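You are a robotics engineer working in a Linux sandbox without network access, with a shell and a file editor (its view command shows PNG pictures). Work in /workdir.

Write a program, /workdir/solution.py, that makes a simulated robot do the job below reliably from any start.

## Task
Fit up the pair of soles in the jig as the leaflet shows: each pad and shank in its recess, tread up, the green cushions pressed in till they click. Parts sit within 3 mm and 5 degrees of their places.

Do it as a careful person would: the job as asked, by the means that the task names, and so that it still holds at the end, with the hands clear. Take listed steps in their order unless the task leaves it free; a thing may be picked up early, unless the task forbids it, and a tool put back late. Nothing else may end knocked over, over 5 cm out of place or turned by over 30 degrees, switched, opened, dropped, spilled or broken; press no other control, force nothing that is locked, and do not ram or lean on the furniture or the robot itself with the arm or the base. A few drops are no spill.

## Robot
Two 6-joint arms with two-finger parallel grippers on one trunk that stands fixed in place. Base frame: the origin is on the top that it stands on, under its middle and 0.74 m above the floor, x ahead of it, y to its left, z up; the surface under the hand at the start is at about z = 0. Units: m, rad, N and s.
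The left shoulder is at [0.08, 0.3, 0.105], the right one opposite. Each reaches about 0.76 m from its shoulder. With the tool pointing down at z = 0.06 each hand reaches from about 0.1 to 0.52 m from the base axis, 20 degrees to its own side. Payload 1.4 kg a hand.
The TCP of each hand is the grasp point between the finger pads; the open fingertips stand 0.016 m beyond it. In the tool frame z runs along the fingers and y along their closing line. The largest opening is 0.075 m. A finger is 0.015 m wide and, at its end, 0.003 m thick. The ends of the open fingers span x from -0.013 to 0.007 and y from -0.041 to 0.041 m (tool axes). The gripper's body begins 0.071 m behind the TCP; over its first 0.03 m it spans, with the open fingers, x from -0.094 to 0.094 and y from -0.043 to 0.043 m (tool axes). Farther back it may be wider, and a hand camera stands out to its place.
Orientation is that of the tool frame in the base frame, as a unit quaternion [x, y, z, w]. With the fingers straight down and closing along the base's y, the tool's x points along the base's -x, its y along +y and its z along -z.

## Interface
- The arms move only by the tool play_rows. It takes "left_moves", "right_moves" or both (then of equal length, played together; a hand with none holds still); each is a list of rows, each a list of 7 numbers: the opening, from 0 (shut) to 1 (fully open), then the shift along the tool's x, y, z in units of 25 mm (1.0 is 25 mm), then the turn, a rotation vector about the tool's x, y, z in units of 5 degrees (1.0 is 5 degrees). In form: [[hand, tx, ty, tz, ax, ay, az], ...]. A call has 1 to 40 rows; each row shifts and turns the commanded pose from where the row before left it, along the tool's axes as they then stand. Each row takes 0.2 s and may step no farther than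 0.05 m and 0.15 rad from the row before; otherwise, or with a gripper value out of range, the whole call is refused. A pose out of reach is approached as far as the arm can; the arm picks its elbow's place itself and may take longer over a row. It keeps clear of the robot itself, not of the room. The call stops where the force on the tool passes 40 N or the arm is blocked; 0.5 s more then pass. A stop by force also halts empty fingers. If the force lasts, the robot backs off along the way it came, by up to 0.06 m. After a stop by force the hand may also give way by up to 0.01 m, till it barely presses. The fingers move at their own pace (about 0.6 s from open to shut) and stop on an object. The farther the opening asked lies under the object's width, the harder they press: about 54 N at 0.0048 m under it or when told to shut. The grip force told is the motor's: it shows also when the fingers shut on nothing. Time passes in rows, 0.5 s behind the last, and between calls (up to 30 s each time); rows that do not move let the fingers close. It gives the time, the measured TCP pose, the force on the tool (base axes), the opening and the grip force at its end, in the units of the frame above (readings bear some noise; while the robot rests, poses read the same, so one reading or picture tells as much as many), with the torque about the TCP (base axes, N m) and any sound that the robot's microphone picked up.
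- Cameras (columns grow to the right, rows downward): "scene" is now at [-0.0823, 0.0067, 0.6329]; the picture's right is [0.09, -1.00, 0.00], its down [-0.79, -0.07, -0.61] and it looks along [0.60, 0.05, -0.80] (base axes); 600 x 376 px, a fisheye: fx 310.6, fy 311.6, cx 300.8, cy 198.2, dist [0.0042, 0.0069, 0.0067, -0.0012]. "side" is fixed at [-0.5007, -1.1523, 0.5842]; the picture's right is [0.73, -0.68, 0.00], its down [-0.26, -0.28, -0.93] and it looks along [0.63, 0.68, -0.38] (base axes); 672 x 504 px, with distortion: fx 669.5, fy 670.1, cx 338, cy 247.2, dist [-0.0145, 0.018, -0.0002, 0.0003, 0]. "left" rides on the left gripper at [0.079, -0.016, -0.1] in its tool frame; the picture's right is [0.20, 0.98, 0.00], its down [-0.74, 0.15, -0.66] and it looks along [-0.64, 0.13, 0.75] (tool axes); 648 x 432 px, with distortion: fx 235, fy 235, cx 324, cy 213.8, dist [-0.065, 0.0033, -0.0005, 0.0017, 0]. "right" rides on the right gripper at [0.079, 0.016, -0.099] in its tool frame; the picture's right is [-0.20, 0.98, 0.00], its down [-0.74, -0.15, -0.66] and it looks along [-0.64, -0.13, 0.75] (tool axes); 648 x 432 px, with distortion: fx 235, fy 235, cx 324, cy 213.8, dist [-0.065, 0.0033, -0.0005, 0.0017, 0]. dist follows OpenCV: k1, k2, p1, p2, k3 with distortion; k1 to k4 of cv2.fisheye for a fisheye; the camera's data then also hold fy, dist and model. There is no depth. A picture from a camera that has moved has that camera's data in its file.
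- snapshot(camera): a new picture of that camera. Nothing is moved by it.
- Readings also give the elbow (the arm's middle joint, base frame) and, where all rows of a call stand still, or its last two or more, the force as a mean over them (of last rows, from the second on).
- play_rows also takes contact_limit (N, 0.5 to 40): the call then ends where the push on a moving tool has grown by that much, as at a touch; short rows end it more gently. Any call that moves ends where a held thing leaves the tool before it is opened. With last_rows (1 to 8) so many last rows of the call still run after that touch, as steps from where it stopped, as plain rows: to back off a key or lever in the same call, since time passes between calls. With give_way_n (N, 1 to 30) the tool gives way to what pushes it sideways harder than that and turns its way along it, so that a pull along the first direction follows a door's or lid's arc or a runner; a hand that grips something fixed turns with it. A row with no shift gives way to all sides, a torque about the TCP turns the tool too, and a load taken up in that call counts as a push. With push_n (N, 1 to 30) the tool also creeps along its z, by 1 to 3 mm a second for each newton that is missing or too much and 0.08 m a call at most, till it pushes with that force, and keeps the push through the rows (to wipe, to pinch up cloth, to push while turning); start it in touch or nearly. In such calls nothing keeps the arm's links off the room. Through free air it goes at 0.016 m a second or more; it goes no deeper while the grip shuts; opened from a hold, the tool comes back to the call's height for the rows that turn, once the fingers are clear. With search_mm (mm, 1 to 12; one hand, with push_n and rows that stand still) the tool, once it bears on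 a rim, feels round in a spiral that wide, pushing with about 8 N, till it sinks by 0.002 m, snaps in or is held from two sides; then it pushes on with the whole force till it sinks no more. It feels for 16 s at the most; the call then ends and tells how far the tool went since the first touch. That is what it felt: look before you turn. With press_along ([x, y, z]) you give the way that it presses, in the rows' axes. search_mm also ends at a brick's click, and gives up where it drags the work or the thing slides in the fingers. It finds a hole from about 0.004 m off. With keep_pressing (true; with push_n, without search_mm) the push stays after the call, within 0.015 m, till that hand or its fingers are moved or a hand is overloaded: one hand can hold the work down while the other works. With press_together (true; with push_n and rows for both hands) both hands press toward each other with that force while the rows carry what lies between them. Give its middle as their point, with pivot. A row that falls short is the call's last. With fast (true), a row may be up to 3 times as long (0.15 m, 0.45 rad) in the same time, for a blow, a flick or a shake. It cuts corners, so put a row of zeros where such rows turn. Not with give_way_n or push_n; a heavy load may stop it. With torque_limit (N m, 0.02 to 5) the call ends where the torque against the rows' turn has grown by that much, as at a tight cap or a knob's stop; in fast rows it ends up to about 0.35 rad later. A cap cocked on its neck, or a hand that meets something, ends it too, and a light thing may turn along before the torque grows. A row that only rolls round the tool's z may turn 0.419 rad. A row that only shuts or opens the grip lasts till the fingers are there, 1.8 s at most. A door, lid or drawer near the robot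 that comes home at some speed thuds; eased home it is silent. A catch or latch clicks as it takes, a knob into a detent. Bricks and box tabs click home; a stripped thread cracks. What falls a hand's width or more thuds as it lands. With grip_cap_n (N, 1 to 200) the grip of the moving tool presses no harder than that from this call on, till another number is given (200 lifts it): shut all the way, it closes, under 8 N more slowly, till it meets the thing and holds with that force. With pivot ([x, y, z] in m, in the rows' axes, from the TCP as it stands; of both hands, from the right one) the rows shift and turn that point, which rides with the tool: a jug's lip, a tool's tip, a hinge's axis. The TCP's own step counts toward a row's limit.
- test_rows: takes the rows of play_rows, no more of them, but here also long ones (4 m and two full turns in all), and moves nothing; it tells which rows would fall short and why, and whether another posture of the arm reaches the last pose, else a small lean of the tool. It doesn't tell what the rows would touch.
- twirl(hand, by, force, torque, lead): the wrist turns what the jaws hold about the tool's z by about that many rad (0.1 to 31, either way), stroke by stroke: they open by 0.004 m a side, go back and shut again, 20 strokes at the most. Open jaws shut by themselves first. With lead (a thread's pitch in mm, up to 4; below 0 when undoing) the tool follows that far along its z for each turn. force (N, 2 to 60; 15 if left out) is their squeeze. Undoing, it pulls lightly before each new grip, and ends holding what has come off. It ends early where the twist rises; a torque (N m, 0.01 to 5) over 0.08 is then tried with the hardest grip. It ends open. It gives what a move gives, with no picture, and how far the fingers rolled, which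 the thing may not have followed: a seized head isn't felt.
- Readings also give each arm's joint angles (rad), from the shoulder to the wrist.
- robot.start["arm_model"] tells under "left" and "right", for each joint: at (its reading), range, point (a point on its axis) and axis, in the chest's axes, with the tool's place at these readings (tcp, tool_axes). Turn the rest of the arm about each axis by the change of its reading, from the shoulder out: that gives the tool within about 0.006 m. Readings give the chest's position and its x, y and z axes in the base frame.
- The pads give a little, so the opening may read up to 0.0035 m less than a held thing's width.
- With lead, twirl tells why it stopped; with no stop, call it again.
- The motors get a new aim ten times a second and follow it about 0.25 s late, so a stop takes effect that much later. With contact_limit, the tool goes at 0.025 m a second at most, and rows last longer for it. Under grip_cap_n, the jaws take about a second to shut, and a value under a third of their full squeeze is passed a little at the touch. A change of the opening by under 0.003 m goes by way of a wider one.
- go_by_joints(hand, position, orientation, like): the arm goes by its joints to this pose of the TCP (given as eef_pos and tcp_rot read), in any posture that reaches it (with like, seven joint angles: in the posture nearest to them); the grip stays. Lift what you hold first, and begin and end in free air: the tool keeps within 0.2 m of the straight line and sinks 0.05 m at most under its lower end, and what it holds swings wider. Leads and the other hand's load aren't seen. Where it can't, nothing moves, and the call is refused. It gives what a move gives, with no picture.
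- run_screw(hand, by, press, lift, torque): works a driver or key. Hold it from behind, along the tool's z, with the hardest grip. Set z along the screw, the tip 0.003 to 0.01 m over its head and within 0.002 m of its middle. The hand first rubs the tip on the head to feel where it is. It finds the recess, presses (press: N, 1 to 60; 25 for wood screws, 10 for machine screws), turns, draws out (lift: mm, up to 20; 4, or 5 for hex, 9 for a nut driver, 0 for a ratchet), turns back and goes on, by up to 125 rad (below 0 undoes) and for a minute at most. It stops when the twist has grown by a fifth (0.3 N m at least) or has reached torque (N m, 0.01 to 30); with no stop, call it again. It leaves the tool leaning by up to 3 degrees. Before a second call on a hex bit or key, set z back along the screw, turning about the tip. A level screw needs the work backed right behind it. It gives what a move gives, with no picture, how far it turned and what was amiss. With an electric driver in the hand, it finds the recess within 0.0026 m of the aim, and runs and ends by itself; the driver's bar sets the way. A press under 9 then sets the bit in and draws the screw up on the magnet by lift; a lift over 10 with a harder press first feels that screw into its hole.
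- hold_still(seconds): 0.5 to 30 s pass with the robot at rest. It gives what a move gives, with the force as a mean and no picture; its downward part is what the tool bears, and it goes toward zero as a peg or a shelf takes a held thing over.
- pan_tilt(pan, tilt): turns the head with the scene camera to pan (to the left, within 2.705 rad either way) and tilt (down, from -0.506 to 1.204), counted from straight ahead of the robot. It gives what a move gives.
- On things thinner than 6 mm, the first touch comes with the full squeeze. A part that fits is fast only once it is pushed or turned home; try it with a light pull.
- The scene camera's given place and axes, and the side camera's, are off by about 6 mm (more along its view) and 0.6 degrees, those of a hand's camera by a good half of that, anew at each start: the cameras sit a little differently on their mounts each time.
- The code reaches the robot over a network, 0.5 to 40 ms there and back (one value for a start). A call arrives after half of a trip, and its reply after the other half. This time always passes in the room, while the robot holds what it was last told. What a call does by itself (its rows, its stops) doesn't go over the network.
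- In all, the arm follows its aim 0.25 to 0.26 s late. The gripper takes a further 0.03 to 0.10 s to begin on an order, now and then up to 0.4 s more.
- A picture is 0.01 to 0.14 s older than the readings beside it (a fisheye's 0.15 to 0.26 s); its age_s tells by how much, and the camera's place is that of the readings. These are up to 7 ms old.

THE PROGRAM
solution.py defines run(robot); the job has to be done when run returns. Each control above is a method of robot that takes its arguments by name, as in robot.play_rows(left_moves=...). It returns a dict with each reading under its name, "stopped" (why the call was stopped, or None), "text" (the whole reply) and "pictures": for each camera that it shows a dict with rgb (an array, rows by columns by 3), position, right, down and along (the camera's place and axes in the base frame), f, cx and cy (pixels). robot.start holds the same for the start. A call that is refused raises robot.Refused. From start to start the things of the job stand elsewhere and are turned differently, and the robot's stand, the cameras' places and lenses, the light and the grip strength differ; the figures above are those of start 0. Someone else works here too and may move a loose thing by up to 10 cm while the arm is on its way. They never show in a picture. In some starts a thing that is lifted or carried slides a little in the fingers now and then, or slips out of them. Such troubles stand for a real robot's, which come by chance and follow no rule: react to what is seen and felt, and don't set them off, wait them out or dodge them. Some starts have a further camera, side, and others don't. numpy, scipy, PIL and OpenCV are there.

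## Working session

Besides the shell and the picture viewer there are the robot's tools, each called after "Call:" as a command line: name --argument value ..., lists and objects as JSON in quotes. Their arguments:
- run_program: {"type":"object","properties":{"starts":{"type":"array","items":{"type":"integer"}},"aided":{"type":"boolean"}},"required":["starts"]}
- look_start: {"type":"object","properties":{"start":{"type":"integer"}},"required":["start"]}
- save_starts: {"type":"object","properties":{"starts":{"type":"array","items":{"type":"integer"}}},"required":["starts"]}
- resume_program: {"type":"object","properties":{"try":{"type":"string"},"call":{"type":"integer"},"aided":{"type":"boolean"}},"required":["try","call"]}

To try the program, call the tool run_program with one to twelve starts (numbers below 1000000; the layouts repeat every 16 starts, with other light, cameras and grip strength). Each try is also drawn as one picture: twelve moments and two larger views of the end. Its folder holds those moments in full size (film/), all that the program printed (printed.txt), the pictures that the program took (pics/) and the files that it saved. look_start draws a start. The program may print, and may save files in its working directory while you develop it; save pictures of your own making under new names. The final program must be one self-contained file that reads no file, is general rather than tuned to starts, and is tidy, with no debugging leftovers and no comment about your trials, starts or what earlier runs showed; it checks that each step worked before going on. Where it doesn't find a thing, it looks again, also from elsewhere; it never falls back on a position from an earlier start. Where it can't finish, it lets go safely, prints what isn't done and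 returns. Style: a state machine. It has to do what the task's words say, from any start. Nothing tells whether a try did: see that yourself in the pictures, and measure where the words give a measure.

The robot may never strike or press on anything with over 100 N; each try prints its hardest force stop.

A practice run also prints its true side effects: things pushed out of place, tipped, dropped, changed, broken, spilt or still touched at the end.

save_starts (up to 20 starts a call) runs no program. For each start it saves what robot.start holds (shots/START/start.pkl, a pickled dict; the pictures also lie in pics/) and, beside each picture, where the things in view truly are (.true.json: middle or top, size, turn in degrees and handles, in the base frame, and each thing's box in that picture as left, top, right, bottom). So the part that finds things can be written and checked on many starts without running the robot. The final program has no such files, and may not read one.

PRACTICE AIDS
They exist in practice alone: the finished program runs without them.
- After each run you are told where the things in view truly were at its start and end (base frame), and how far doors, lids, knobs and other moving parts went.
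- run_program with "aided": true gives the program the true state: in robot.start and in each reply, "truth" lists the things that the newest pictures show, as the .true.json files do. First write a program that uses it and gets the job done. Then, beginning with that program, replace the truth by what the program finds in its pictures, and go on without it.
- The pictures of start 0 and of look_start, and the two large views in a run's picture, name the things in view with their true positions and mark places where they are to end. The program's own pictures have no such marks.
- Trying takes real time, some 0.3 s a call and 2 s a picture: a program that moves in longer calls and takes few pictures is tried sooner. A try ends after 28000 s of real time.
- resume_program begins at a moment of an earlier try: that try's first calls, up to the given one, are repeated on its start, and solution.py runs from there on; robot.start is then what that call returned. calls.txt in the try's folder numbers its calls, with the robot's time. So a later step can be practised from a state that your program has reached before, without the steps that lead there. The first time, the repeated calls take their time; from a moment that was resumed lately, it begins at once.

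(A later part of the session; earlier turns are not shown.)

```bash
cd /workdir; ls; wc -l src/*.py; cat build.sh; cat src/p1_geo.py
```

```text
build.sh
dev
pics
runs
shots
solution.py
src
src_bak1
src_bak2
src_bak3
start0
v
    55 src/d0_head.py
    30 src/e1.py
    61 src/e2.py
    23 src/e3.py
    24 src/e4.py
    15 src/e5.py
    19 src/e6.py
    81 src/e7.py
    11 src/e8.py
    38 src/e9.py
   346 src/p1_geo.py
   324 src/p2_see.py
   455 src/p3_arm.py
   264 src/p4_plan.py
   590 src/p5_job.py
  2336 total
#!/bin/bash
# usage: build.sh TAIL [run call]   |   build.sh final
cd /workdir/src
if [ "$1" = final ]; then cat p[0-9]*.py | grep -v '#DEV' > ../solution.py
else cat p[0-9]*.py d0_head.py "$1" > ../solution.py
  if [ -n "$2" ]; then echo "RESUME = ('$2', $3)" >> ../solution.py; else echo "RESUME = None" >> ../solution.py; fi
fi
python -c "compile(open('/workdir/solution.py').read(),'s','exec')" && wc -l ../solution.py
"""Fits up a pair of soles in their jig: midsoles, then shanks and cushions, then pads.

The head camera surveys the table. Each arm is then calibrated on the jig with its hand camera. Every item goes
through the states FIND, PLAN, PICK, PLACE and CHECK, and is fetched or set down on the way where one grip
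cannot take it to its place. Units are m, rad and N; a pose is a 4 x 4 matrix in the base frame.
"""
import itertools

import cv2
import numpy as np
from scipy.interpolate import CubicSpline
from scipy.ndimage import map_coordinates, median_filter
from scipy.spatial.transform import Rotation

# ---------------------------------------------------------------------------------------------- rigid motions

UP = np.array([0.0, 0.0, 1.0])


def rx(a):
    c, s = np.cos(a), np.sin(a)
    return np.array([[1, 0, 0], [0, c, -s], [0, s, c]])


def ry(a):
    c, s = np.cos(a), np.sin(a)
    return np.array([[c, 0, s], [0, 1, 0], [-s, 0, c]])


def rz(a):
    c, s = np.cos(a), np.sin(a)
    return np.array([[c, -s, 0], [s, c, 0], [0, 0, 1]])


def rotvec(R):
    return Rotation.from_matrix(R).as_rotvec()


def rotmat(v):
    return cv2.Rodrigues(np.asarray(v, float))[0]


def pose(R, p):
    T = np.eye(4)
    T[:3, :3], T[:3, 3] = R, p
    return T


def flat(x, y, z=0.0, yaw=0.0):
    return pose(rz(yaw), [x, y, z])


def inv(T):
    return pose(T[:3, :3].T, -T[:3, :3].T @ T[:3, 3])


def apply(T, X):
    return X @ T[:3, :3].T + T[:3, 3]


def step(v):
    """The pose of a shift v[:3] and a turn v[3:]."""
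    return pose(rotmat(v[3:]), v[:3])


def gap(A, B):
    """The shift and turn that lead from pose A to pose B, in A's axes."""
    D = inv(A) @ B
    return np.r_[D[:3, 3], rotvec(D[:3, :3])]


def raised(T, dz):
    return flat(0, 0, dz) @ T


def heading(T):
    return np.arctan2(T[1, 0] - T[0, 1], T[0, 0] + T[1, 1])


def wrap(a):
    return (a + np.pi) % (2 * np.pi) - np.pi


def norm(v):
    return np.linalg.norm(v, axis=-1)


def at_height(P, z):
    return np.column_stack([P, np.broadcast_to(z, len(P))])


def jacobian(f, n, eps=1e-5):
    """The value of f at the zero vector of length n, and its derivative there."""
    f0 = f(np.zeros(n))
    return f0, np.column_stack([(f(eps * e) - f0) / eps for e in np.eye(n)])


# --------------------------------------------------------------------------------------------- the arm's links
# Joints are counted as: base yaw, shoulder, elbow, wrist pitch, wrist lean, roll.

SIDE = {"left": 1.0, "right": -1.0}
BASE = {hand: np.array([0.06, 0.3 * s, 0.105]) for hand, s in SIDE.items()}
SHOULDER_OUT, UPPER_ARM, FOREARM, ELBOW_STRAIGHT, WRIST = 0.02, 0.264, 0.25225, 0.2401, 0.074
HUB = np.array([-0.044, 0.0, -0.1663])
DOWN = np.diag([-1.0, 1.0, -1.0])
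JOINT_MIN = np.array([-2.4, -1.45, 0.50, -1.47, -1.45, -2.0])
JOINT_MAX = np.array([2.4, 2.0, 3.0, 1.47, 1.45, 2.0])
TIP, FULL_OPENING = 0.016, 0.075
CAMERA_MOUNT = {hand: pose(Rotation.from_matrix([[0.2026 * s, -0.7388, -0.6428], [0.9793, 0.1529 * s, 0.133 * s],
                                                 [0, -0.6565, 0.7544]]).as_matrix(), [0.0793, -0.0163 * s, -0.1001])
                for hand, s in SIDE.items()}
# Cross-sections of a finger in the tool's frame: z, the range of x, and the range of y beyond half the opening.
FINGER = np.array([[16.1, -4.2, 5.6, 0.2, 2.6], [8.2, -11.7, 6.4, 0.1, 3.4], [-12.8, -29.7, 6.4, 0.9, 7.1],
                   [-32.3, -47.7, 6.4, 2.2, 15.5], [-60.6, -47, 9, 2, 25.1], [-74, -47, 12, 2, 28]]) / 1000
FINGER_RIM = np.array([[np.interp(z, FINGER[::-1, 0], FINGER[::-1, edge]), 0, z]
                       for z in np.linspace(-0.02, FINGER[0, 0], 72) for edge in (1, 2)])


def links(hand, u):
    """Shoulder, elbow, wrist and hub points, the wrist's axes and the tool's pose at joint angles u."""
    turned = rz(u[0])
    out = turned[:, 0]
    shoulder = BASE[hand] + SHOULDER_OUT * out
    elbow = shoulder + UPPER_ARM * (np.sin(u[1]) * out + np.cos(u[1]) * UP)
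    slope = u[1] + u[2] - ELBOW_STRAIGHT
    wrist = elbow + FOREARM * (np.sin(slope) * out + np.cos(slope) * UP)
    axes = turned @ ry(u[1] + u[2] + u[3] - np.pi)
    hub = wrist - WRIST * axes[:, 2]
    R = axes @ rx(u[4]) @ DOWN @ rz(u[5])
    return shoulder, elbow, wrist, hub, axes, pose(R, hub - R @ HUB)


def forward(hand, u):
    return links(hand, u)[-1]


def inverse(hand, T):
    """Joint angles for a tool pose, whatever their limits; None beyond the arm's length."""
    R = T[:3, :3]
    hub = apply(T, HUB) - BASE[hand]
    yaw = np.arctan2(hub[1], hub[0])
    z = rz(-yaw) @ R[:, 2]
    lean, pitch = np.arcsin(np.clip(z[1], -1, 1)), np.arctan2(z[0], -z[2])
    r = np.hypot(hub[0], hub[1]) - SHOULDER_OUT - WRIST * np.sin(pitch)
    h = hub[2] + WRIST * np.cos(pitch)
    c = (r * r + h * h - UPPER_ARM ** 2 - FOREARM ** 2) / (2 * UPPER_ARM * FOREARM)
    if abs(c) > 1:
        return None
    bend = np.arccos(c)
    shoulder = np.arctan2(r, h) - np.arctan2(FOREARM * np.sin(bend), UPPER_ARM + FOREARM * np.cos(bend))
    elbow = bend + ELBOW_STRAIGHT
    rest = (rz(yaw) @ ry(-pitch) @ rx(lean) @ DOWN).T @ R
    return np.array([yaw, shoulder, elbow, np.pi - pitch - shoulder - elbow, lean, np.arctan2(rest[1, 0], rest[0, 0])])


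def gravity_torques(hand, u):
    shoulder, elbow, wrist, hub, axes, T = links(hand, u)
    centres = np.array([(shoulder + elbow) / 2, (elbow + wrist) / 2, wrist, hub, hub + T[:3, :3] @ [0.005, 0, 0.06]])
    weights = 9.8 * np.array([1.4, 1.0, 0.4, 0.4, 0.7])
    across = axes[:, 1]

    def about(point, axis, first):
        lever = weights[first:] @ (centres[first:] - point)
        return lever[0] * axis[1] - lever[1] * axis[0]

    return np.array([0, about(shoulder, across, 0), about(elbow, across, 1), about(wrist, across, 3),
                     about(hub, axes[:, 0], 4), 0])


def finger_corners(width, side):
    """The corners of one finger's cross-sections in the tool's frame."""
    return np.array([[[x, side * (width / 2 + y), z] for x in (x0, x1) for y in (y0, y1)]
                     for z, x0, x1, y0, y1 in FINGER])


def finger_points(width, density=3):
    """Points along the edges of both fingers' lower halves."""
    corners = np.concatenate([finger_corners(width, side)[:4] for side in (-1, 1)], 1)
    return np.vstack([corners[k] + n / density * (corners[k + 1] - corners[k]) for k in range(3) for n in range(density)])


# ------------------------------------------------------------------------------------------ the things' shapes
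# Outlines of the left midsole and its recesses as x, y pairs in 0.1 mm, y toward the toe; the right one is mirrored.

MIDSOLE_OUTLINE = [
    -95, 1310, -219, 1279, -320, 1200, -394, 1093, -442, 973, -468, 847, -478, 718, -472, 588, -452, 460,
    -408, 338, -355, 220, -306, 101, -255, -19, -217, -142, -212, -271, -240, -397, -275, -522, -312, -646,
    -343, -772, -357, -900, -348, -1029, -298, -1148, -207, -1239, -90, -1294, 38, -1310, 164, -1285, 276, -1222,
    360, -1123, 400, -1001, 402, -872, 387, -743, 371, -614, 365, -485, 360, -356, 356, -226, 370, -98, 401, 28,
    428, 155, 453, 282, 474, 409, 474, 539, 456, 667, 424, 792, 377, 913, 315, 1026, 236, 1129, 142, 1218, 31, 1284]
RECESS_OUTLINES = {
    "shank": [139, 113, 116, 116, 16, 116, -4, 114, -20, 109, -32, 100, -41, 86, -76, 3, -79, -17, -77, -35, -28, -331,
              -24, -345, -17, -358, -8, -367, 5, -373, 32, -376, 100, -376, 120, -374, 131, -370, 141, -363, 149, -353,
              154, -339, 206, -38, 207, -16, 206, -4, 201, 13, 170, 87, 156, 104],
    "cushion": np.column_stack([24 + 156 * np.cos(np.arange(48) * np.pi / 24),
                                -600 + 156 * np.sin(np.arange(48) * np.pi / 24)]),
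    "toe pad": [-365, 1012, -368, 990, -362, 971, -347, 958, -322, 948, 283, 803, 301, 802, 315, 806, 328, 817, 334, 830,
                336, 845, 333, 862, 317, 899, 289, 952, 245, 1022, 217, 1059, 182, 1099, 131, 1150, 65, 1199, 14, 1226,
                -40, 1245, -60, 1249, -85, 1251, -132, 1247, -154, 1242, -180, 1232, -221, 1209, -263, 1173, -303, 1126,
                -338, 1071],
    "inner pad": [-392, 834, -399, 828, -407, 818, -411, 806, -414, 789, -418, 707, -415, 629, -408, 552, -396, 483,
                  -383, 440, -363, 387, -354, 375, -345, 367, -309, 355, -120, 309, -97, 308, -81, 313, -71, 321,
                  -64, 333, -59, 365, -59, 715, -61, 740, -68, 756, -82, 769, -103, 777, -324, 832, -365, 840, -380, 839],
    "outer pad": [93, 718, 82, 709, 74, 696, 71, 681, 69, 657, 69, 311, 70, 294, 75, 280, 82, 270, 91, 262, 124, 250,
                  324, 203, 343, 202, 360, 207, 374, 220, 385, 248, 408, 368, 417, 450, 417, 480, 413, 545, 404, 614,
                  396, 640, 388, 650, 381, 657, 358, 666, 129, 721, 110, 723],
    "heel pad": [342, -912, 337, -898, 326, -885, 313, -878, 296, -875, -256, -874, -268, -877, -279, -883, -289, -893,
                 -295, -905, -298, -927, -296, -984, -284, -1043, -272, -1073, -259, -1098, -243, -1123, -222, -1148,
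                 -179, -1186, -152, -1204, -121, -1220, -96, -1230, -55, -1242, -26, -1248, 12, -1251, 69, -1248,
                 104, -1242, 142, -1230, 192, -1208, 238, -1177, 262, -1155, 278, -1137, 297, -1113, 313, -1085,
                 332, -1036, 342, -977, 344, -932]}
# Grips on the left sole's items: a point on the closing line and that line's direction, in the sole's frame.
GRIPS = {"midsole": [(0.007, -0.0235, 0.0)],
         "shank": [(0.0064, -0.012, 0.0)],
         "cushion": [(0.0024, -0.060, k * np.pi / 6) for k in (-1, 0, 1)],
         "toe pad": [(-0.0035, 0.105, np.radians(76.5))],
         "inner pad": [(-0.0235, 0.057, np.radians(76.5)), (-0.0235, 0.059, 0.0)],
         "outer pad": [(0.024, 0.0465, 0.0), (0.024, 0.0465, np.radians(76.5))],
         "heel pad": [(0.0023, -0.106, np.pi / 2)]}
COLOUR = {"shank": "grey", "cushion": "lime", "toe pad": "red", "inner pad": "orange", "outer pad": "blue",
          "heel pad": "black"}
# A part's side as heights in mm, each with how far it stands out there beyond the outline.
PROFILES = {"shank": [(0, 0), (7.5, 0), (9.7, -0.8)], "cushion": [(0, 0.4), (7.5, 0.4), (9.7, -1.5)],
            "toe pad": [(0, 0), (8.5, 0), (10.7, -1)], "inner pad": [(0, 0.1), (8.5, 0.1), (10.7, -1.2)],
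            "outer pad": [(0, 0.3), (8, 0.3), (10.7, -0.8)], "heel pad": [(0, -0.1), (8, -0.1), (10.7, -1.2)]}
HANDED = ("midsole", "toe pad", "inner pad", "outer pad")
PARTS = tuple(RECESS_OUTLINES)
KINDS = ("midsole",) + PARTS
JIG_HALF, JIG_TOP, POCKET_X, POCKET_FLOOR, POCKET_PLAY = np.array([0.119, 0.149]), 0.018, 0.0555, 0.010, 0.0009
MIDSOLE_HEIGHT, RECESS_DEPTH, RECESS_PLAY = 0.024, 0.004, 0.0006
LEAN, BACK_OFF, WIGGLE = 0.26, 0.006, 0.05
LEAFLET_HALF, LEAFLET_HEIGHT, LEAFLET_LEAN = 0.21, 0.265, 0.5


class Outline:
    """A closed curve as evenly spaced points with outward normals."""

    def __init__(self, corners, spacing, smooth=False):
        if cv2.contourArea(np.float32(corners * 1000), True) < 0:
            corners = corners[::-1]
        loop = np.vstack([corners, corners[:1]])
        along = np.r_[0, np.cumsum(norm(np.diff(loop, axis=0)))]
        t = np.linspace(0, along[-1], int(along[-1] / spacing), endpoint=False)
        if smooth:
            self.points = CubicSpline(along, loop, bc_type="periodic")(t)
        else:
            self.points = np.column_stack([np.interp(t, along, loop[:, k]) for k in (0, 1)])
        tangent = np.roll(self.points, -1, 0) - np.roll(self.points, 1, 0)
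        self.normals = tangent[:, ::-1] * [1, -1] / norm(tangent)[:, None]

    def grown(self, by):
        return self.points + self.normals * np.reshape(by, (-1, 1))


class Shape:
    """An item of the left (mirror 1) or right (mirror -1) sole. Its frame lies in the middle of its underside."""

    def __init__(self, kind, mirror):
        self.kind, self.mirror = kind, mirror
        self.name = ("left " if mirror > 0 else "right ") + kind
        sole = kind == "midsole"
        corners = np.reshape(MIDSOLE_OUTLINE if sole else RECESS_OUTLINES[kind], (-1, 2)) * [mirror, 1] / 1e4
        middle = np.zeros(2) if sole else (corners.min(0) + corners.max(0)) / 2
        self.outline = Outline(corners - middle, 0.003 if sole else 0.0015, sole)
        if sole:
            self.height = MIDSOLE_HEIGHT
            self.seat = flat(mirror * POCKET_X, 0, POCKET_FLOOR)
            self.recess = self.outline.grown(POCKET_PLAY)
        else:
            self.height = 0.011 if kind.endswith("pad") else 0.010
            self.seat = flat(*middle, MIDSOLE_HEIGHT - RECESS_DEPTH)
            self.recess = self.outline.points
            self.outline.points = self.outline.grown(-RECESS_PLAY)
        self.radius = norm(self.outline.points).max()
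        self.grips = [self.centred(np.array([x * mirror, y]) - middle, a * mirror) for x, y, a in GRIPS[kind]]
        self.rough_grips = [] if sole else [grip for grip in map(self.opposed, np.radians(np.arange(0, 180, 15))) if grip]
        self.leeways = {} if sole else {lead: self.leeway(lead) for lead in np.radians(np.arange(0, 360, 15))}

    def centred(self, point, angle):
        """The middle, direction and width of the grip along the line through a point."""
        line = np.array([np.cos(angle), np.sin(angle)])
        offsets = self.outline.points - point
        along = (offsets @ line)[np.abs(offsets @ [-line[1], line[0]]) < 0.004]
        return point + line * (along.max() + along.min()) / 2, angle, along.max() - along.min()

    def opposed(self, angle):
        """A grip along a direction, between two sides that face each other well enough for carrying; else None."""
        rim, (line, across), options = self.outline, rz(angle)[:2, :2].T, []
        for offset in np.linspace(-0.012, 0.012, 13):
            point = rim.points.mean(0) + offset * across
            normals = rim.normals[np.abs((rim.points - point) @ across) < 0.007]
            skews = [np.mean(np.arcsin(normals[side * normals @ line > 0] @ across)) for side in (-1, 1)]
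            options.append((np.abs(skews).max() + 8 * abs(offset), self.centred(point, angle)))
        skew, grip = min(options, key=lambda option: option[0])
        return grip if skew < 0.4 and grip[2] < FULL_OPENING - 0.012 else None

    def silhouette(self, eye, sunk=0.0):
        """The points that bound the item as seen from a place in its frame, and their outward normals."""
        rim = self.outline
        levels = np.maximum(np.array(PROFILES[self.kind]) / 1000, [sunk, -1])
        away = np.sum((rim.points - eye[:2]) * rim.normals, 1) / eye[2]
        z, grow = levels[np.argmax(away[:, None] * levels[:, 0] + levels[:, 1], 1)].T
        return at_height(rim.grown(grow), z), at_height(rim.normals, 0)

    def corner(self, lead):
        """The point of the underside that lies farthest along a bearing."""
        return np.array([*self.outline.points[np.argmax(self.outline.points @ rz(lead)[:2, 0])], 0])

    def leaning(self, lead, tilt, forward, height, twist=0.0):
        """The part's pose in its seat's frame when it leans toward a bearing, its corner shifted forward and up."""
        ahead, across, corner = rz(lead)[:, 0], rz(lead)[:, 1], self.corner(lead)
        R = rz(twist) @ rotmat(tilt * across)
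        return pose(R, corner + forward * ahead + height * UP - R @ corner)

    def leeway(self, lead):
        """How far off its aim the part may be for its lowest corner to dip into the recess."""
        X = apply(self.leaning(lead, LEAN, -BACK_OFF, RECESS_DEPTH / 2), at_height(self.outline.points, 0))
        return min(cv2.pointPolygonTest(np.float32(self.recess * 1000), tuple(x * 1000), True) / 1000
                   for x in X[X[:, 2] < RECESS_DEPTH, :2])

    def hull(self):
        points = self.outline.points[::6]
        return np.vstack([at_height(points, 0), at_height(points, self.height)])


SHAPES = {(kind, mirror): Shape(kind, mirror) for kind in KINDS for mirror in (1, -1)}


def pocket_edges():
    """The rims of the jig's pockets, with normals that lead from bright to dark."""
    soles = [SHAPES["midsole", mirror] for mirror in (1, -1)]
    return (np.vstack([at_height(s.recess + s.seat[:2, 3], JIG_TOP) for s in soles]),
            np.vstack([at_height(-s.outline.normals, 0) for s in soles]))


def midsole_edges(mirror, recesses=PARTS):
    """The rims on a midsole's top, with normals that lead from bright to dark."""
    rim = SHAPES["midsole", mirror].outline
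    points, normals = [rim.points], [rim.normals]
    for kind in recesses:
        shape = SHAPES[kind, mirror]
        points.append(shape.recess[::2] + shape.seat[:2, 3])
        normals.append(-shape.outline.normals[::2])
    return at_height(np.vstack(points), MIDSOLE_HEIGHT), at_height(np.vstack(normals), 0)
```

```bash
cd /workdir; cat src/p2_see.py
```

```text
# ---------------------------------------------------------------------------------------------------- pictures
# Colours as log(R/G), log(B/G) and a range of log brightness, in a picture balanced on the table's green.

PALETTE = {"table": (-0.38, -0.25, -0.9, 0.6), "black": (0, 0, -9, -0.75), "grey": (0, 0, -0.65, 0.1),
           "white": (0, 0, 0.25, 9), "yellow": (0.2, -0.62, -0.3, 9), "blue": (-0.2, 1.0, -9, 9),
           "orange": (0.62, -1.1, -9, 9), "red": (1.2, -0.2, -9, 9), "lime": (-0.65, -1.0, -9, 9)}
TABLE_RGB = 125 * np.exp([-0.38, 0, -0.25])
DARK = ("black", "grey")


def lookalikes(kind):
    """The colours that a kind of part may show; in strong light orange pales to yellow."""
    return DARK if COLOUR[kind] in DARK else ("orange", "yellow") if COLOUR[kind] == "orange" else (COLOUR[kind],)


def sample(image, uv):
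    return map_coordinates(image, [uv[..., 1], uv[..., 0]], order=1, mode="nearest")


class View:
    """A picture, the place of its camera, and a mask of the pixels that show something in the way."""

    def __init__(self, picture, place=None):
        self.lens = picture
        if place is None:
            axes = np.column_stack([picture["right"], picture["down"], picture["along"]])
            place = pose(Rotation.from_matrix(axes).as_matrix(), picture["position"])
        self.place = place
        rgb = cv2.GaussianBlur(np.asarray(picture["rgb"], np.float32), (0, 0), 0.6) + 4
        chroma = np.log(rgb[..., [0, 2]] / rgb[..., 1:2])
        green = (np.abs(chroma - PALETTE["table"][:2]).max(-1) < 0.15) & (rgb[..., 1] > 55)
        self.rgb = rgb * np.float32(TABLE_RGB / np.median(rgb[green], 0)) if green.mean() > 0.02 else rgb
        self.red, self.blue = (np.log(self.rgb[..., k] / self.rgb[..., 1]) for k in (0, 2))
        self.bright = np.log(self.rgb[..., 1] / TABLE_RGB[1])
        self.hidden = np.zeros(self.bright.shape, np.uint8)
        self.distances = {}

    def pixels(self, X):
        """Where points in the camera's frame show in the picture."""
        z = np.maximum(X[..., 2], 1e-4)
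        x, y, k = X[..., 0] / z, X[..., 1] / z, self.lens["dist"]
        r2 = x * x + y * y
        if self.lens["model"] == "fisheye":
            r = np.sqrt(r2) + 1e-12
            t = np.arctan(r)
            scale = t * np.polyval([k[3], k[2], k[1], k[0], 1], t * t) / r
            x, y = x * scale, y * scale
        else:
            r2 = np.minimum(r2, 6.0)
            scale = 1 + r2 * (k[0] + r2 * (k[1] + r2 * k[4]))
            x, y = (x * scale + 2 * k[2] * x * y + k[3] * (r2 + 2 * x * x),
                    y * scale + 2 * k[3] * x * y + k[2] * (r2 + 2 * y * y))
        uv = np.stack([self.lens["f"] * x + self.lens["cx"], self.lens["fy"] * y + self.lens["cy"]], -1) - 0.5
        return np.where(X[..., 2:] > 0.01, np.clip(uv, -3000, 3000), -3000.0)

    def project(self, X):
        return self.pixels(apply(inv(self.place), X))

    def shows(self, uv):
        rows, columns = self.hidden.shape
        u, v = np.clip(uv[..., 0], 0, columns - 1), np.clip(uv[..., 1], 0, rows - 1)
        inside = (u > 3) & (u < columns - 4) & (v > 3) & (v < rows - 4)
        return inside & (self.hidden[np.int32(v + 0.5), np.int32(u + 0.5)] == 0)

    def hide(self, X, margin):
        """Masks the convex hull of points in the room, with a margin in pixels."""
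        X = apply(inv(self.place), X.reshape(-1, 3))
        X = X[X[:, 2] > 0.012]
        if len(X) > 2:
            hull = cv2.convexHull(np.int32(self.pixels(X) + 0.5))
            cv2.fillConvexPoly(self.hidden, hull, 1)
            cv2.polylines(self.hidden, [hull], True, 1, int(2 * margin))

    def hide_hand(self, tool, width, margin):
        for side in (-1, 1):
            corners = apply(tool, finger_corners(width, side))
            for k in range(len(corners) - 1):
                self.hide(corners[k:k + 2], margin)
        for y in np.arange(-0.07, 0.06, 0.02):
            body = itertools.product((-0.03, 0.014), (y, y + 0.02), (-0.061, -0.15))
            self.hide(apply(tool, np.array(list(body))), margin + 3)

    def colour_distance(self, names):
        for name in set(names) - set(self.distances):
            red, blue, low, high = PALETTE[name]
            if name == "table":
                near = np.float32((np.hypot(self.red - red, self.blue - blue) < 0.25) & (self.bright > -0.5))
                weight = cv2.blur(near, (41, 41)) + 0.02
                red, blue = ((cv2.blur(near * plane, (41, 41)) + 0.02 * usual) / weight
                             for plane, usual in ((self.red, red), (self.blue, blue)))
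            shade = 0.6 * (self.bright - np.clip(self.bright, low, high))
            self.distances[name] = np.sqrt((self.red - red) ** 2 + (self.blue - blue) ** 2 + shade ** 2)
        return np.min([self.distances[name] for name in names], 0)

    def likeness(self, names, rivals=None):
        """For each pixel, from -1 to 1: how much nearer its colour is to the named ones than to their rivals."""
        own = self.colour_distance(names)
        other = self.colour_distance([name for name in rivals or PALETTE if name not in names])
        return np.float32((other - own) / (other + own + 1e-6))

    def part_field(self, kind, on_sole=False):
        """A picture that falls at the edge of a kind of part, toward what it lies on: the table or a sole."""
        if COLOUR[kind] in DARK:
            red, green, blue = np.moveaxis(self.rgb, -1, 0)
            if on_sole:
                return -4 * np.log(cv2.morphologyEx(red + 20, cv2.MORPH_CLOSE, np.ones((7, 7))))
            greenness = cv2.GaussianBlur(green - (red + blue) / 2, (0, 0), 0.7)
            around = cv2.blur(cv2.dilate(cv2.blur(greenness, (3, 3)), np.ones((9, 9))), (7, 7))
            return np.clip(1 - 2 * greenness / np.maximum(around, 10), -1, 1)
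        if on_sole:
            return cv2.GaussianBlur(sharpened(self.likeness(lookalikes(kind))), (0, 0), 0.6)
        table = np.array(PALETTE["table"][:2])
        way = PALETTE[COLOUR[kind]][:2] - table
        share = np.float32((np.dstack([self.red, self.blue]) - table) @ way / (way @ way))
        core = cv2.erode(np.float32(share > 0.45), np.ones((3, 3)))
        full = (cv2.blur(core * np.minimum(share, 1.1), (25, 25)) + 0.01) / (cv2.blur(core, (25, 25)) + 0.01)
        return cv2.GaussianBlur(sharpened(2 * share / full - 1), (0, 0), 0.6)

    def from_above(self, field, grid):
        """A field of this picture on a grid of points in the room; 0 where the picture does not show them."""
        uv = self.project(grid)
        values = cv2.remap(field, np.float32(uv[..., 0]), np.float32(uv[..., 1]), cv2.INTER_LINEAR)
        return np.where(self.shows(uv), values, 0).astype(np.float32)

    def edges(self, field, M, reach, X, N):
        """The steepest fall of a field along the normals N of points X, on a thing at M in the camera's frame."""
        uv = self.pixels(apply(M, X))
        tangent = self.pixels(apply(M, X + 1e-4 * np.cross(UP, N))) - uv
        normal = tangent[:, ::-1] * [1, -1] / (norm(tangent)[:, None] + 1e-12)
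        normal *= np.sign(np.sum(normal * (self.pixels(apply(M, X + 1e-4 * N)) - uv), 1))[:, None]
        offsets = np.arange(-reach - 1.5, reach + 1.51, 0.5)
        profile = sample(field, uv[:, None] + offsets[None, :, None] * normal[:, None])
        fall = profile[:, :-4] - profile[:, 4:]
        k, i = np.argmax(fall[:, 1:-1], 1) + 1, np.arange(len(X))
        before, peak, after = fall[i, k - 1], fall[i, k], fall[i, k + 1]
        shift = offsets[k + 2] + 0.25 * (before - after) / np.minimum(before - 2 * peak + after, -1e-6)
        is_peak = (peak >= before) & (peak >= after)
        found = uv + np.where(is_peak, shift, 0)[:, None] * normal
        return found, normal, np.where(is_peak, peak, 0), self.shows(uv) & self.shows(found)


class Fit:
    """The pose of a thing whose edges were matched in a view, moving it only in the ways that `freedom` allows."""

    def __init__(self, view, field, T, edges, reaches, freedom, contrast):
        freedom = np.asarray(freedom, float)
        free = np.eye(6)[freedom > 0]
        M, moved = inv(view.place) @ T, np.zeros(len(free))
        self.support, self.seen, self.information = 0.0, 0.0, np.zeros((6, 6))
        for reach in reaches:
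            X, N = edges(inv(M)[:3, 3]) if callable(edges) else edges
            found, normal, strength, shown = view.edges(field, M, reach, X, N)
            used = shown & (strength > contrast)
            self.seen = shown.mean()
            if used.sum() < 12:
                self.support = 0.0
                break
            X, found, normal = X[used], found[used], normal[used]
            for _ in range(2):
                miss, J = jacobian(lambda v: np.sum((view.pixels(apply(M @ step(v @ free), X)) - found) * normal, 1),
                                   len(free))
                weight = 1 / (1 + (miss / max(0.5, reach / 4)) ** 2)
                H, prior = J.T @ (J * weight[:, None]), np.diag(freedom[freedom > 0] ** -2.0)
                change = -np.linalg.solve(H + prior, J.T @ (weight * miss) + prior @ moved)
                M, moved = M @ step(change @ free), moved + change
            self.support = np.sum(1 / (1 + (miss + J @ change) ** 2)) / shown.sum()
            self.information = free.T @ H @ free
        self.pose = view.place @ M


ON_PLANE = (0.05, 0.05, 0, 0, 0, 1.0)
IN_SPACE = (0.02, 0.02, 0.02, 0.1, 0.1, 0.1)


class Grid:
    """Evenly spaced points over a rectangle of the table; rows run along x and columns along y."""

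    def __init__(self, low, high, spacing):
        self.low, self.spacing = np.array(low, float), spacing
        self.xy = np.stack(np.meshgrid(*(np.arange(a, b, spacing) for a, b in zip(low, high)), indexing="ij"), -1)

    def at(self, z):
        return np.dstack([self.xy, np.full(self.xy.shape[:2], z)])

    def stencil(self, layers, radius, yaw):
        """A template of filled outlines, each with its value, turned by yaw; its weights sum to 1."""
        half = int(radius / self.spacing) + 1
        image = np.zeros((2 * half + 1,) * 2, np.float32)
        for points, value in layers:
            corners = (points @ rz(yaw)[:2, :2].T)[:, ::-1] / self.spacing + half
            cv2.fillPoly(image, [np.int32(corners * 16)], value, shift=4)
        return image / np.abs(image).sum()

    def match(self, fields, layers, radius, yaws):
        """The best score and pose of templates on fields seen from above."""
        best = (-1.0, None)
        for yaw in yaws:
            score = sum(cv2.filter2D(field, -1, self.stencil(layer, radius, yaw), borderType=cv2.BORDER_CONSTANT)
                        for field, layer in zip(fields, layers)) / len(fields)
            k = np.unravel_index(np.argmax(score), score.shape)
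            if score[k] > best[0]:
                best = (float(score[k]), flat(*self.xy[k], 0, yaw))
        return best


def box(half, grow=0.0):
    return np.array([[-1, -1], [1, -1], [1, 1], [-1, 1]]) * (np.asarray(half) + grow)


def sharpened(field):
    return np.clip(3 * field, -1, 1)


def spot_jig(view, grid):
    plate = view.from_above(sharpened(view.likeness(DARK)), grid.at(JIG_TOP))
    shade = view.from_above(view.bright, grid.at(JIG_TOP))
    on_plate = np.float32(plate > 0)
    mean = cv2.blur(shade * on_plate, (21, 21)) / (cv2.blur(on_plate, (21, 21)) + 1e-3)
    relief = np.clip(10 * (shade - mean), -1, 1) * on_plate
    pockets = [(SHAPES["midsole", m].recess + [m * POCKET_X, 0], -1) for m in (1, -1)]
    layers = [[(box(JIG_HALF, 0.025), -1), (box(JIG_HALF), 1)], [(box(JIG_HALF), 1)] + pockets]
    return grid.match([plate, relief], layers, 0.24, np.radians(np.arange(0, 360, 4)))


def spot_midsole(view, mirror, z=0.0):
    """The best match for one midsole among the patches of its recesses' yellow: its score and pose."""
    pale, yellow = (sharpened(view.likeness(names)) for names in (["white", "yellow"], ["yellow"]))
    rim, height = SHAPES["midsole", mirror].outline, z + MIDSOLE_HEIGHT - 0.002
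    recesses = [(SHAPES[kind, mirror].recess + SHAPES[kind, mirror].seat[:2, 3], 1) for kind in PARTS]
    layers = [[(rim.grown(0.02), -1), (rim.grown(0.008), 0), (rim.points, 1)], [(rim.points, -1)] + recesses]

    def match(middle, half, spacing, yaws):
        grid = Grid(middle - half, middle + half, spacing)
        return grid.match([view.from_above(field, grid.at(height)) for field in (pale, yellow)], layers, 0.16, yaws)

    table = Grid((0, -0.95), (0.7, 0.85), 0.004)
    patches = cv2.morphologyEx(np.uint8(view.from_above(yellow, table.at(height)) > 0), cv2.MORPH_OPEN, np.ones((3, 3)))
    count, labels, stats, _ = cv2.connectedComponentsWithStats(cv2.dilate(patches, np.ones((7, 7))))
    best = (0.0, np.eye(4))
    for k in 1 + np.argsort(-stats[1:, 4])[:4]:
        if stats[k, 4] * table.spacing ** 2 > 0.005:
            _, T = match(table.xy[labels == k].mean(0), 0.22, 0.006, np.radians(np.arange(0, 360, 6)))
            found = match(T[:2, 3], 0.17, 0.003, heading(T) + np.radians(np.arange(-4, 5, 1)))
            best = max(best, found, key=lambda pair: pair[0])
    return best[0], raised(best[1], z)


def spot_parts(view, grid, z=0.005):
    """Patches of a part's colour and size that lie on the table's green, as (kind, x and y) pairs."""
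    points = grid.at(z)
    table = view.from_above(view.likeness(["table"]), points)
    shade = view.from_above(view.bright, points)
    spots = []
    for kind in ("cushion", "toe pad", "inner pad", "outer pad", "shank"):
        field = view.likeness(lookalikes(kind))
        mask = cv2.morphologyEx(np.uint8(view.from_above(field, points) > 0), cv2.MORPH_OPEN, np.ones((3, 3)))
        count, labels, stats, _ = cv2.connectedComponentsWithStats(mask)
        for k in range(1, count):
            if not 3e-4 < stats[k, 4] * grid.spacing ** 2 < 5e-3 or max(stats[k, 2:4]) * grid.spacing > 0.11:
                continue
            patch = np.uint8(labels == k)
            near, far = (cv2.dilate(patch, np.ones((2 * int(d / grid.spacing) + 1,) * 2)) for d in (0.008, 0.02))
            ring = table[far > near]
            if np.sum(ring > 0) > 0.55 * np.sum(ring != 0) > 0.15 * len(ring):
                around = np.median(shade[(far > near) & (table > 0)])
                black = kind == "shank" and np.percentile(shade[patch > 0], 70) - around < -0.55
                spots.append(("heel pad" if black else kind, grid.xy[patch > 0].mean(0)))
    return spots


def spot_leaflet(view, jig):
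    """The pose of the middle of the leaflet's front foot, with y leading away from the jig; None if not seen."""
    def border(half, grow):
        foot = [(k * half, -grow) for k in np.linspace(-0.97, 0.97, 20)]
        x, z = np.array(foot + [(k * (half + grow), h) for k in (-1, 1) for h in np.linspace(0.005, 0.06, 8)]).T
        return np.column_stack([x, LEAFLET_LEAN * z, z])

    shade, best = np.log(view.rgb.min(-1)), (0.35, None)
    shifts = Grid((-0.2, JIG_HALF[1]), (0.2, JIG_HALF[1] + 0.11), 0.004).at(0.0).reshape(-1, 1, 3)
    for yaw, half in itertools.product(np.radians(np.arange(-12, 13)), LEAFLET_HALF * np.array([0.97, 1, 1.03])):
        paper, beside = (sample(shade, view.project(apply(jig, shifts + border(half, grow) @ rz(yaw).T)))
                         for grow in (-0.004, 0.004))
        score = np.clip(paper - beside, -1, 1).mean(1)
        if score.max() > best[0]:
            best = (score.max(), jig @ flat(*shifts[score.argmax(), 0], yaw))
    log("   leaflet", best[0])  #DEV
    return best[1]


def fit_midsole(view, mirror, T, reaches, freedom, recesses=PARTS):
    return Fit(view, view.rgb.min(-1), T, midsole_edges(mirror, recesses), reaches, freedom, 10)


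def fit_part(view, shape, T, reaches, freedom, field=None):
    field = view.part_field(shape.kind) if field is None else field
    freedom = np.array(freedom) * [1, 1, 1, 1, 1, shape.kind != "cushion"]
    return Fit(view, field, T, shape.silhouette, reaches, freedom, 0.3)


def identify_part(view, kind, xy, z=0.0):
    """The best fitting shape and fit for a patch of a kind's colour, over all turns and all parts of that colour."""
    field = view.part_field(kind, z > 0)
    shapes = [SHAPES[other, mirror] for other in PARTS if lookalikes(other) == lookalikes(kind)
              for mirror in ((1, -1) if other in HANDED else (1,))]
    yaws = [0.0] if kind == "cushion" else np.radians(np.arange(0, 360, 24))
    reach = max(3, int(0.006 * view.lens["f"] / norm(view.place[:3, 3] - [*xy, z])))
    fits = [(shape, fit_part(view, shape, flat(*xy, z, yaw), (reach, reach, 3), ON_PLANE, field))
            for shape in shapes for yaw in yaws]
    fits.sort(key=lambda pair: -pair[1].support * pair[1].seen)
    fits = [(shape, fit_part(view, shape, fit.pose, (3, 2), ON_PLANE, field)) for shape, fit in fits[:6]]
    return max(fits, key=lambda pair: pair[1].support * (1 + pair[1].seen))


def misfit(view, shape, seat):
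    """How far a part's edge strays from where it would be in its recess, and how much of that edge is in sight."""
    M = inv(view.place) @ seat
    eye = inv(M)[:3, 3]
    X, N = shape.silhouette(eye, RECESS_DEPTH)
    uv = view.pixels(apply(M, X))
    reach = max(3, int(0.006 * view.lens["f"] / norm(eye)))
    found, normal, strength, shown = view.edges(view.part_field(shape.kind, True), M, reach, X, N)
    scale = np.maximum(np.sum((view.pixels(apply(M, X + 1e-3 * N)) - uv) * normal, 1) / 1e-3, 1)
    stray = np.where(strength > 0.3, np.abs(np.sum((found - uv) * normal, 1)) / scale, 0.006) * shown
    return median_filter(stray, 9, mode="wrap").max(), shown.mean()
```

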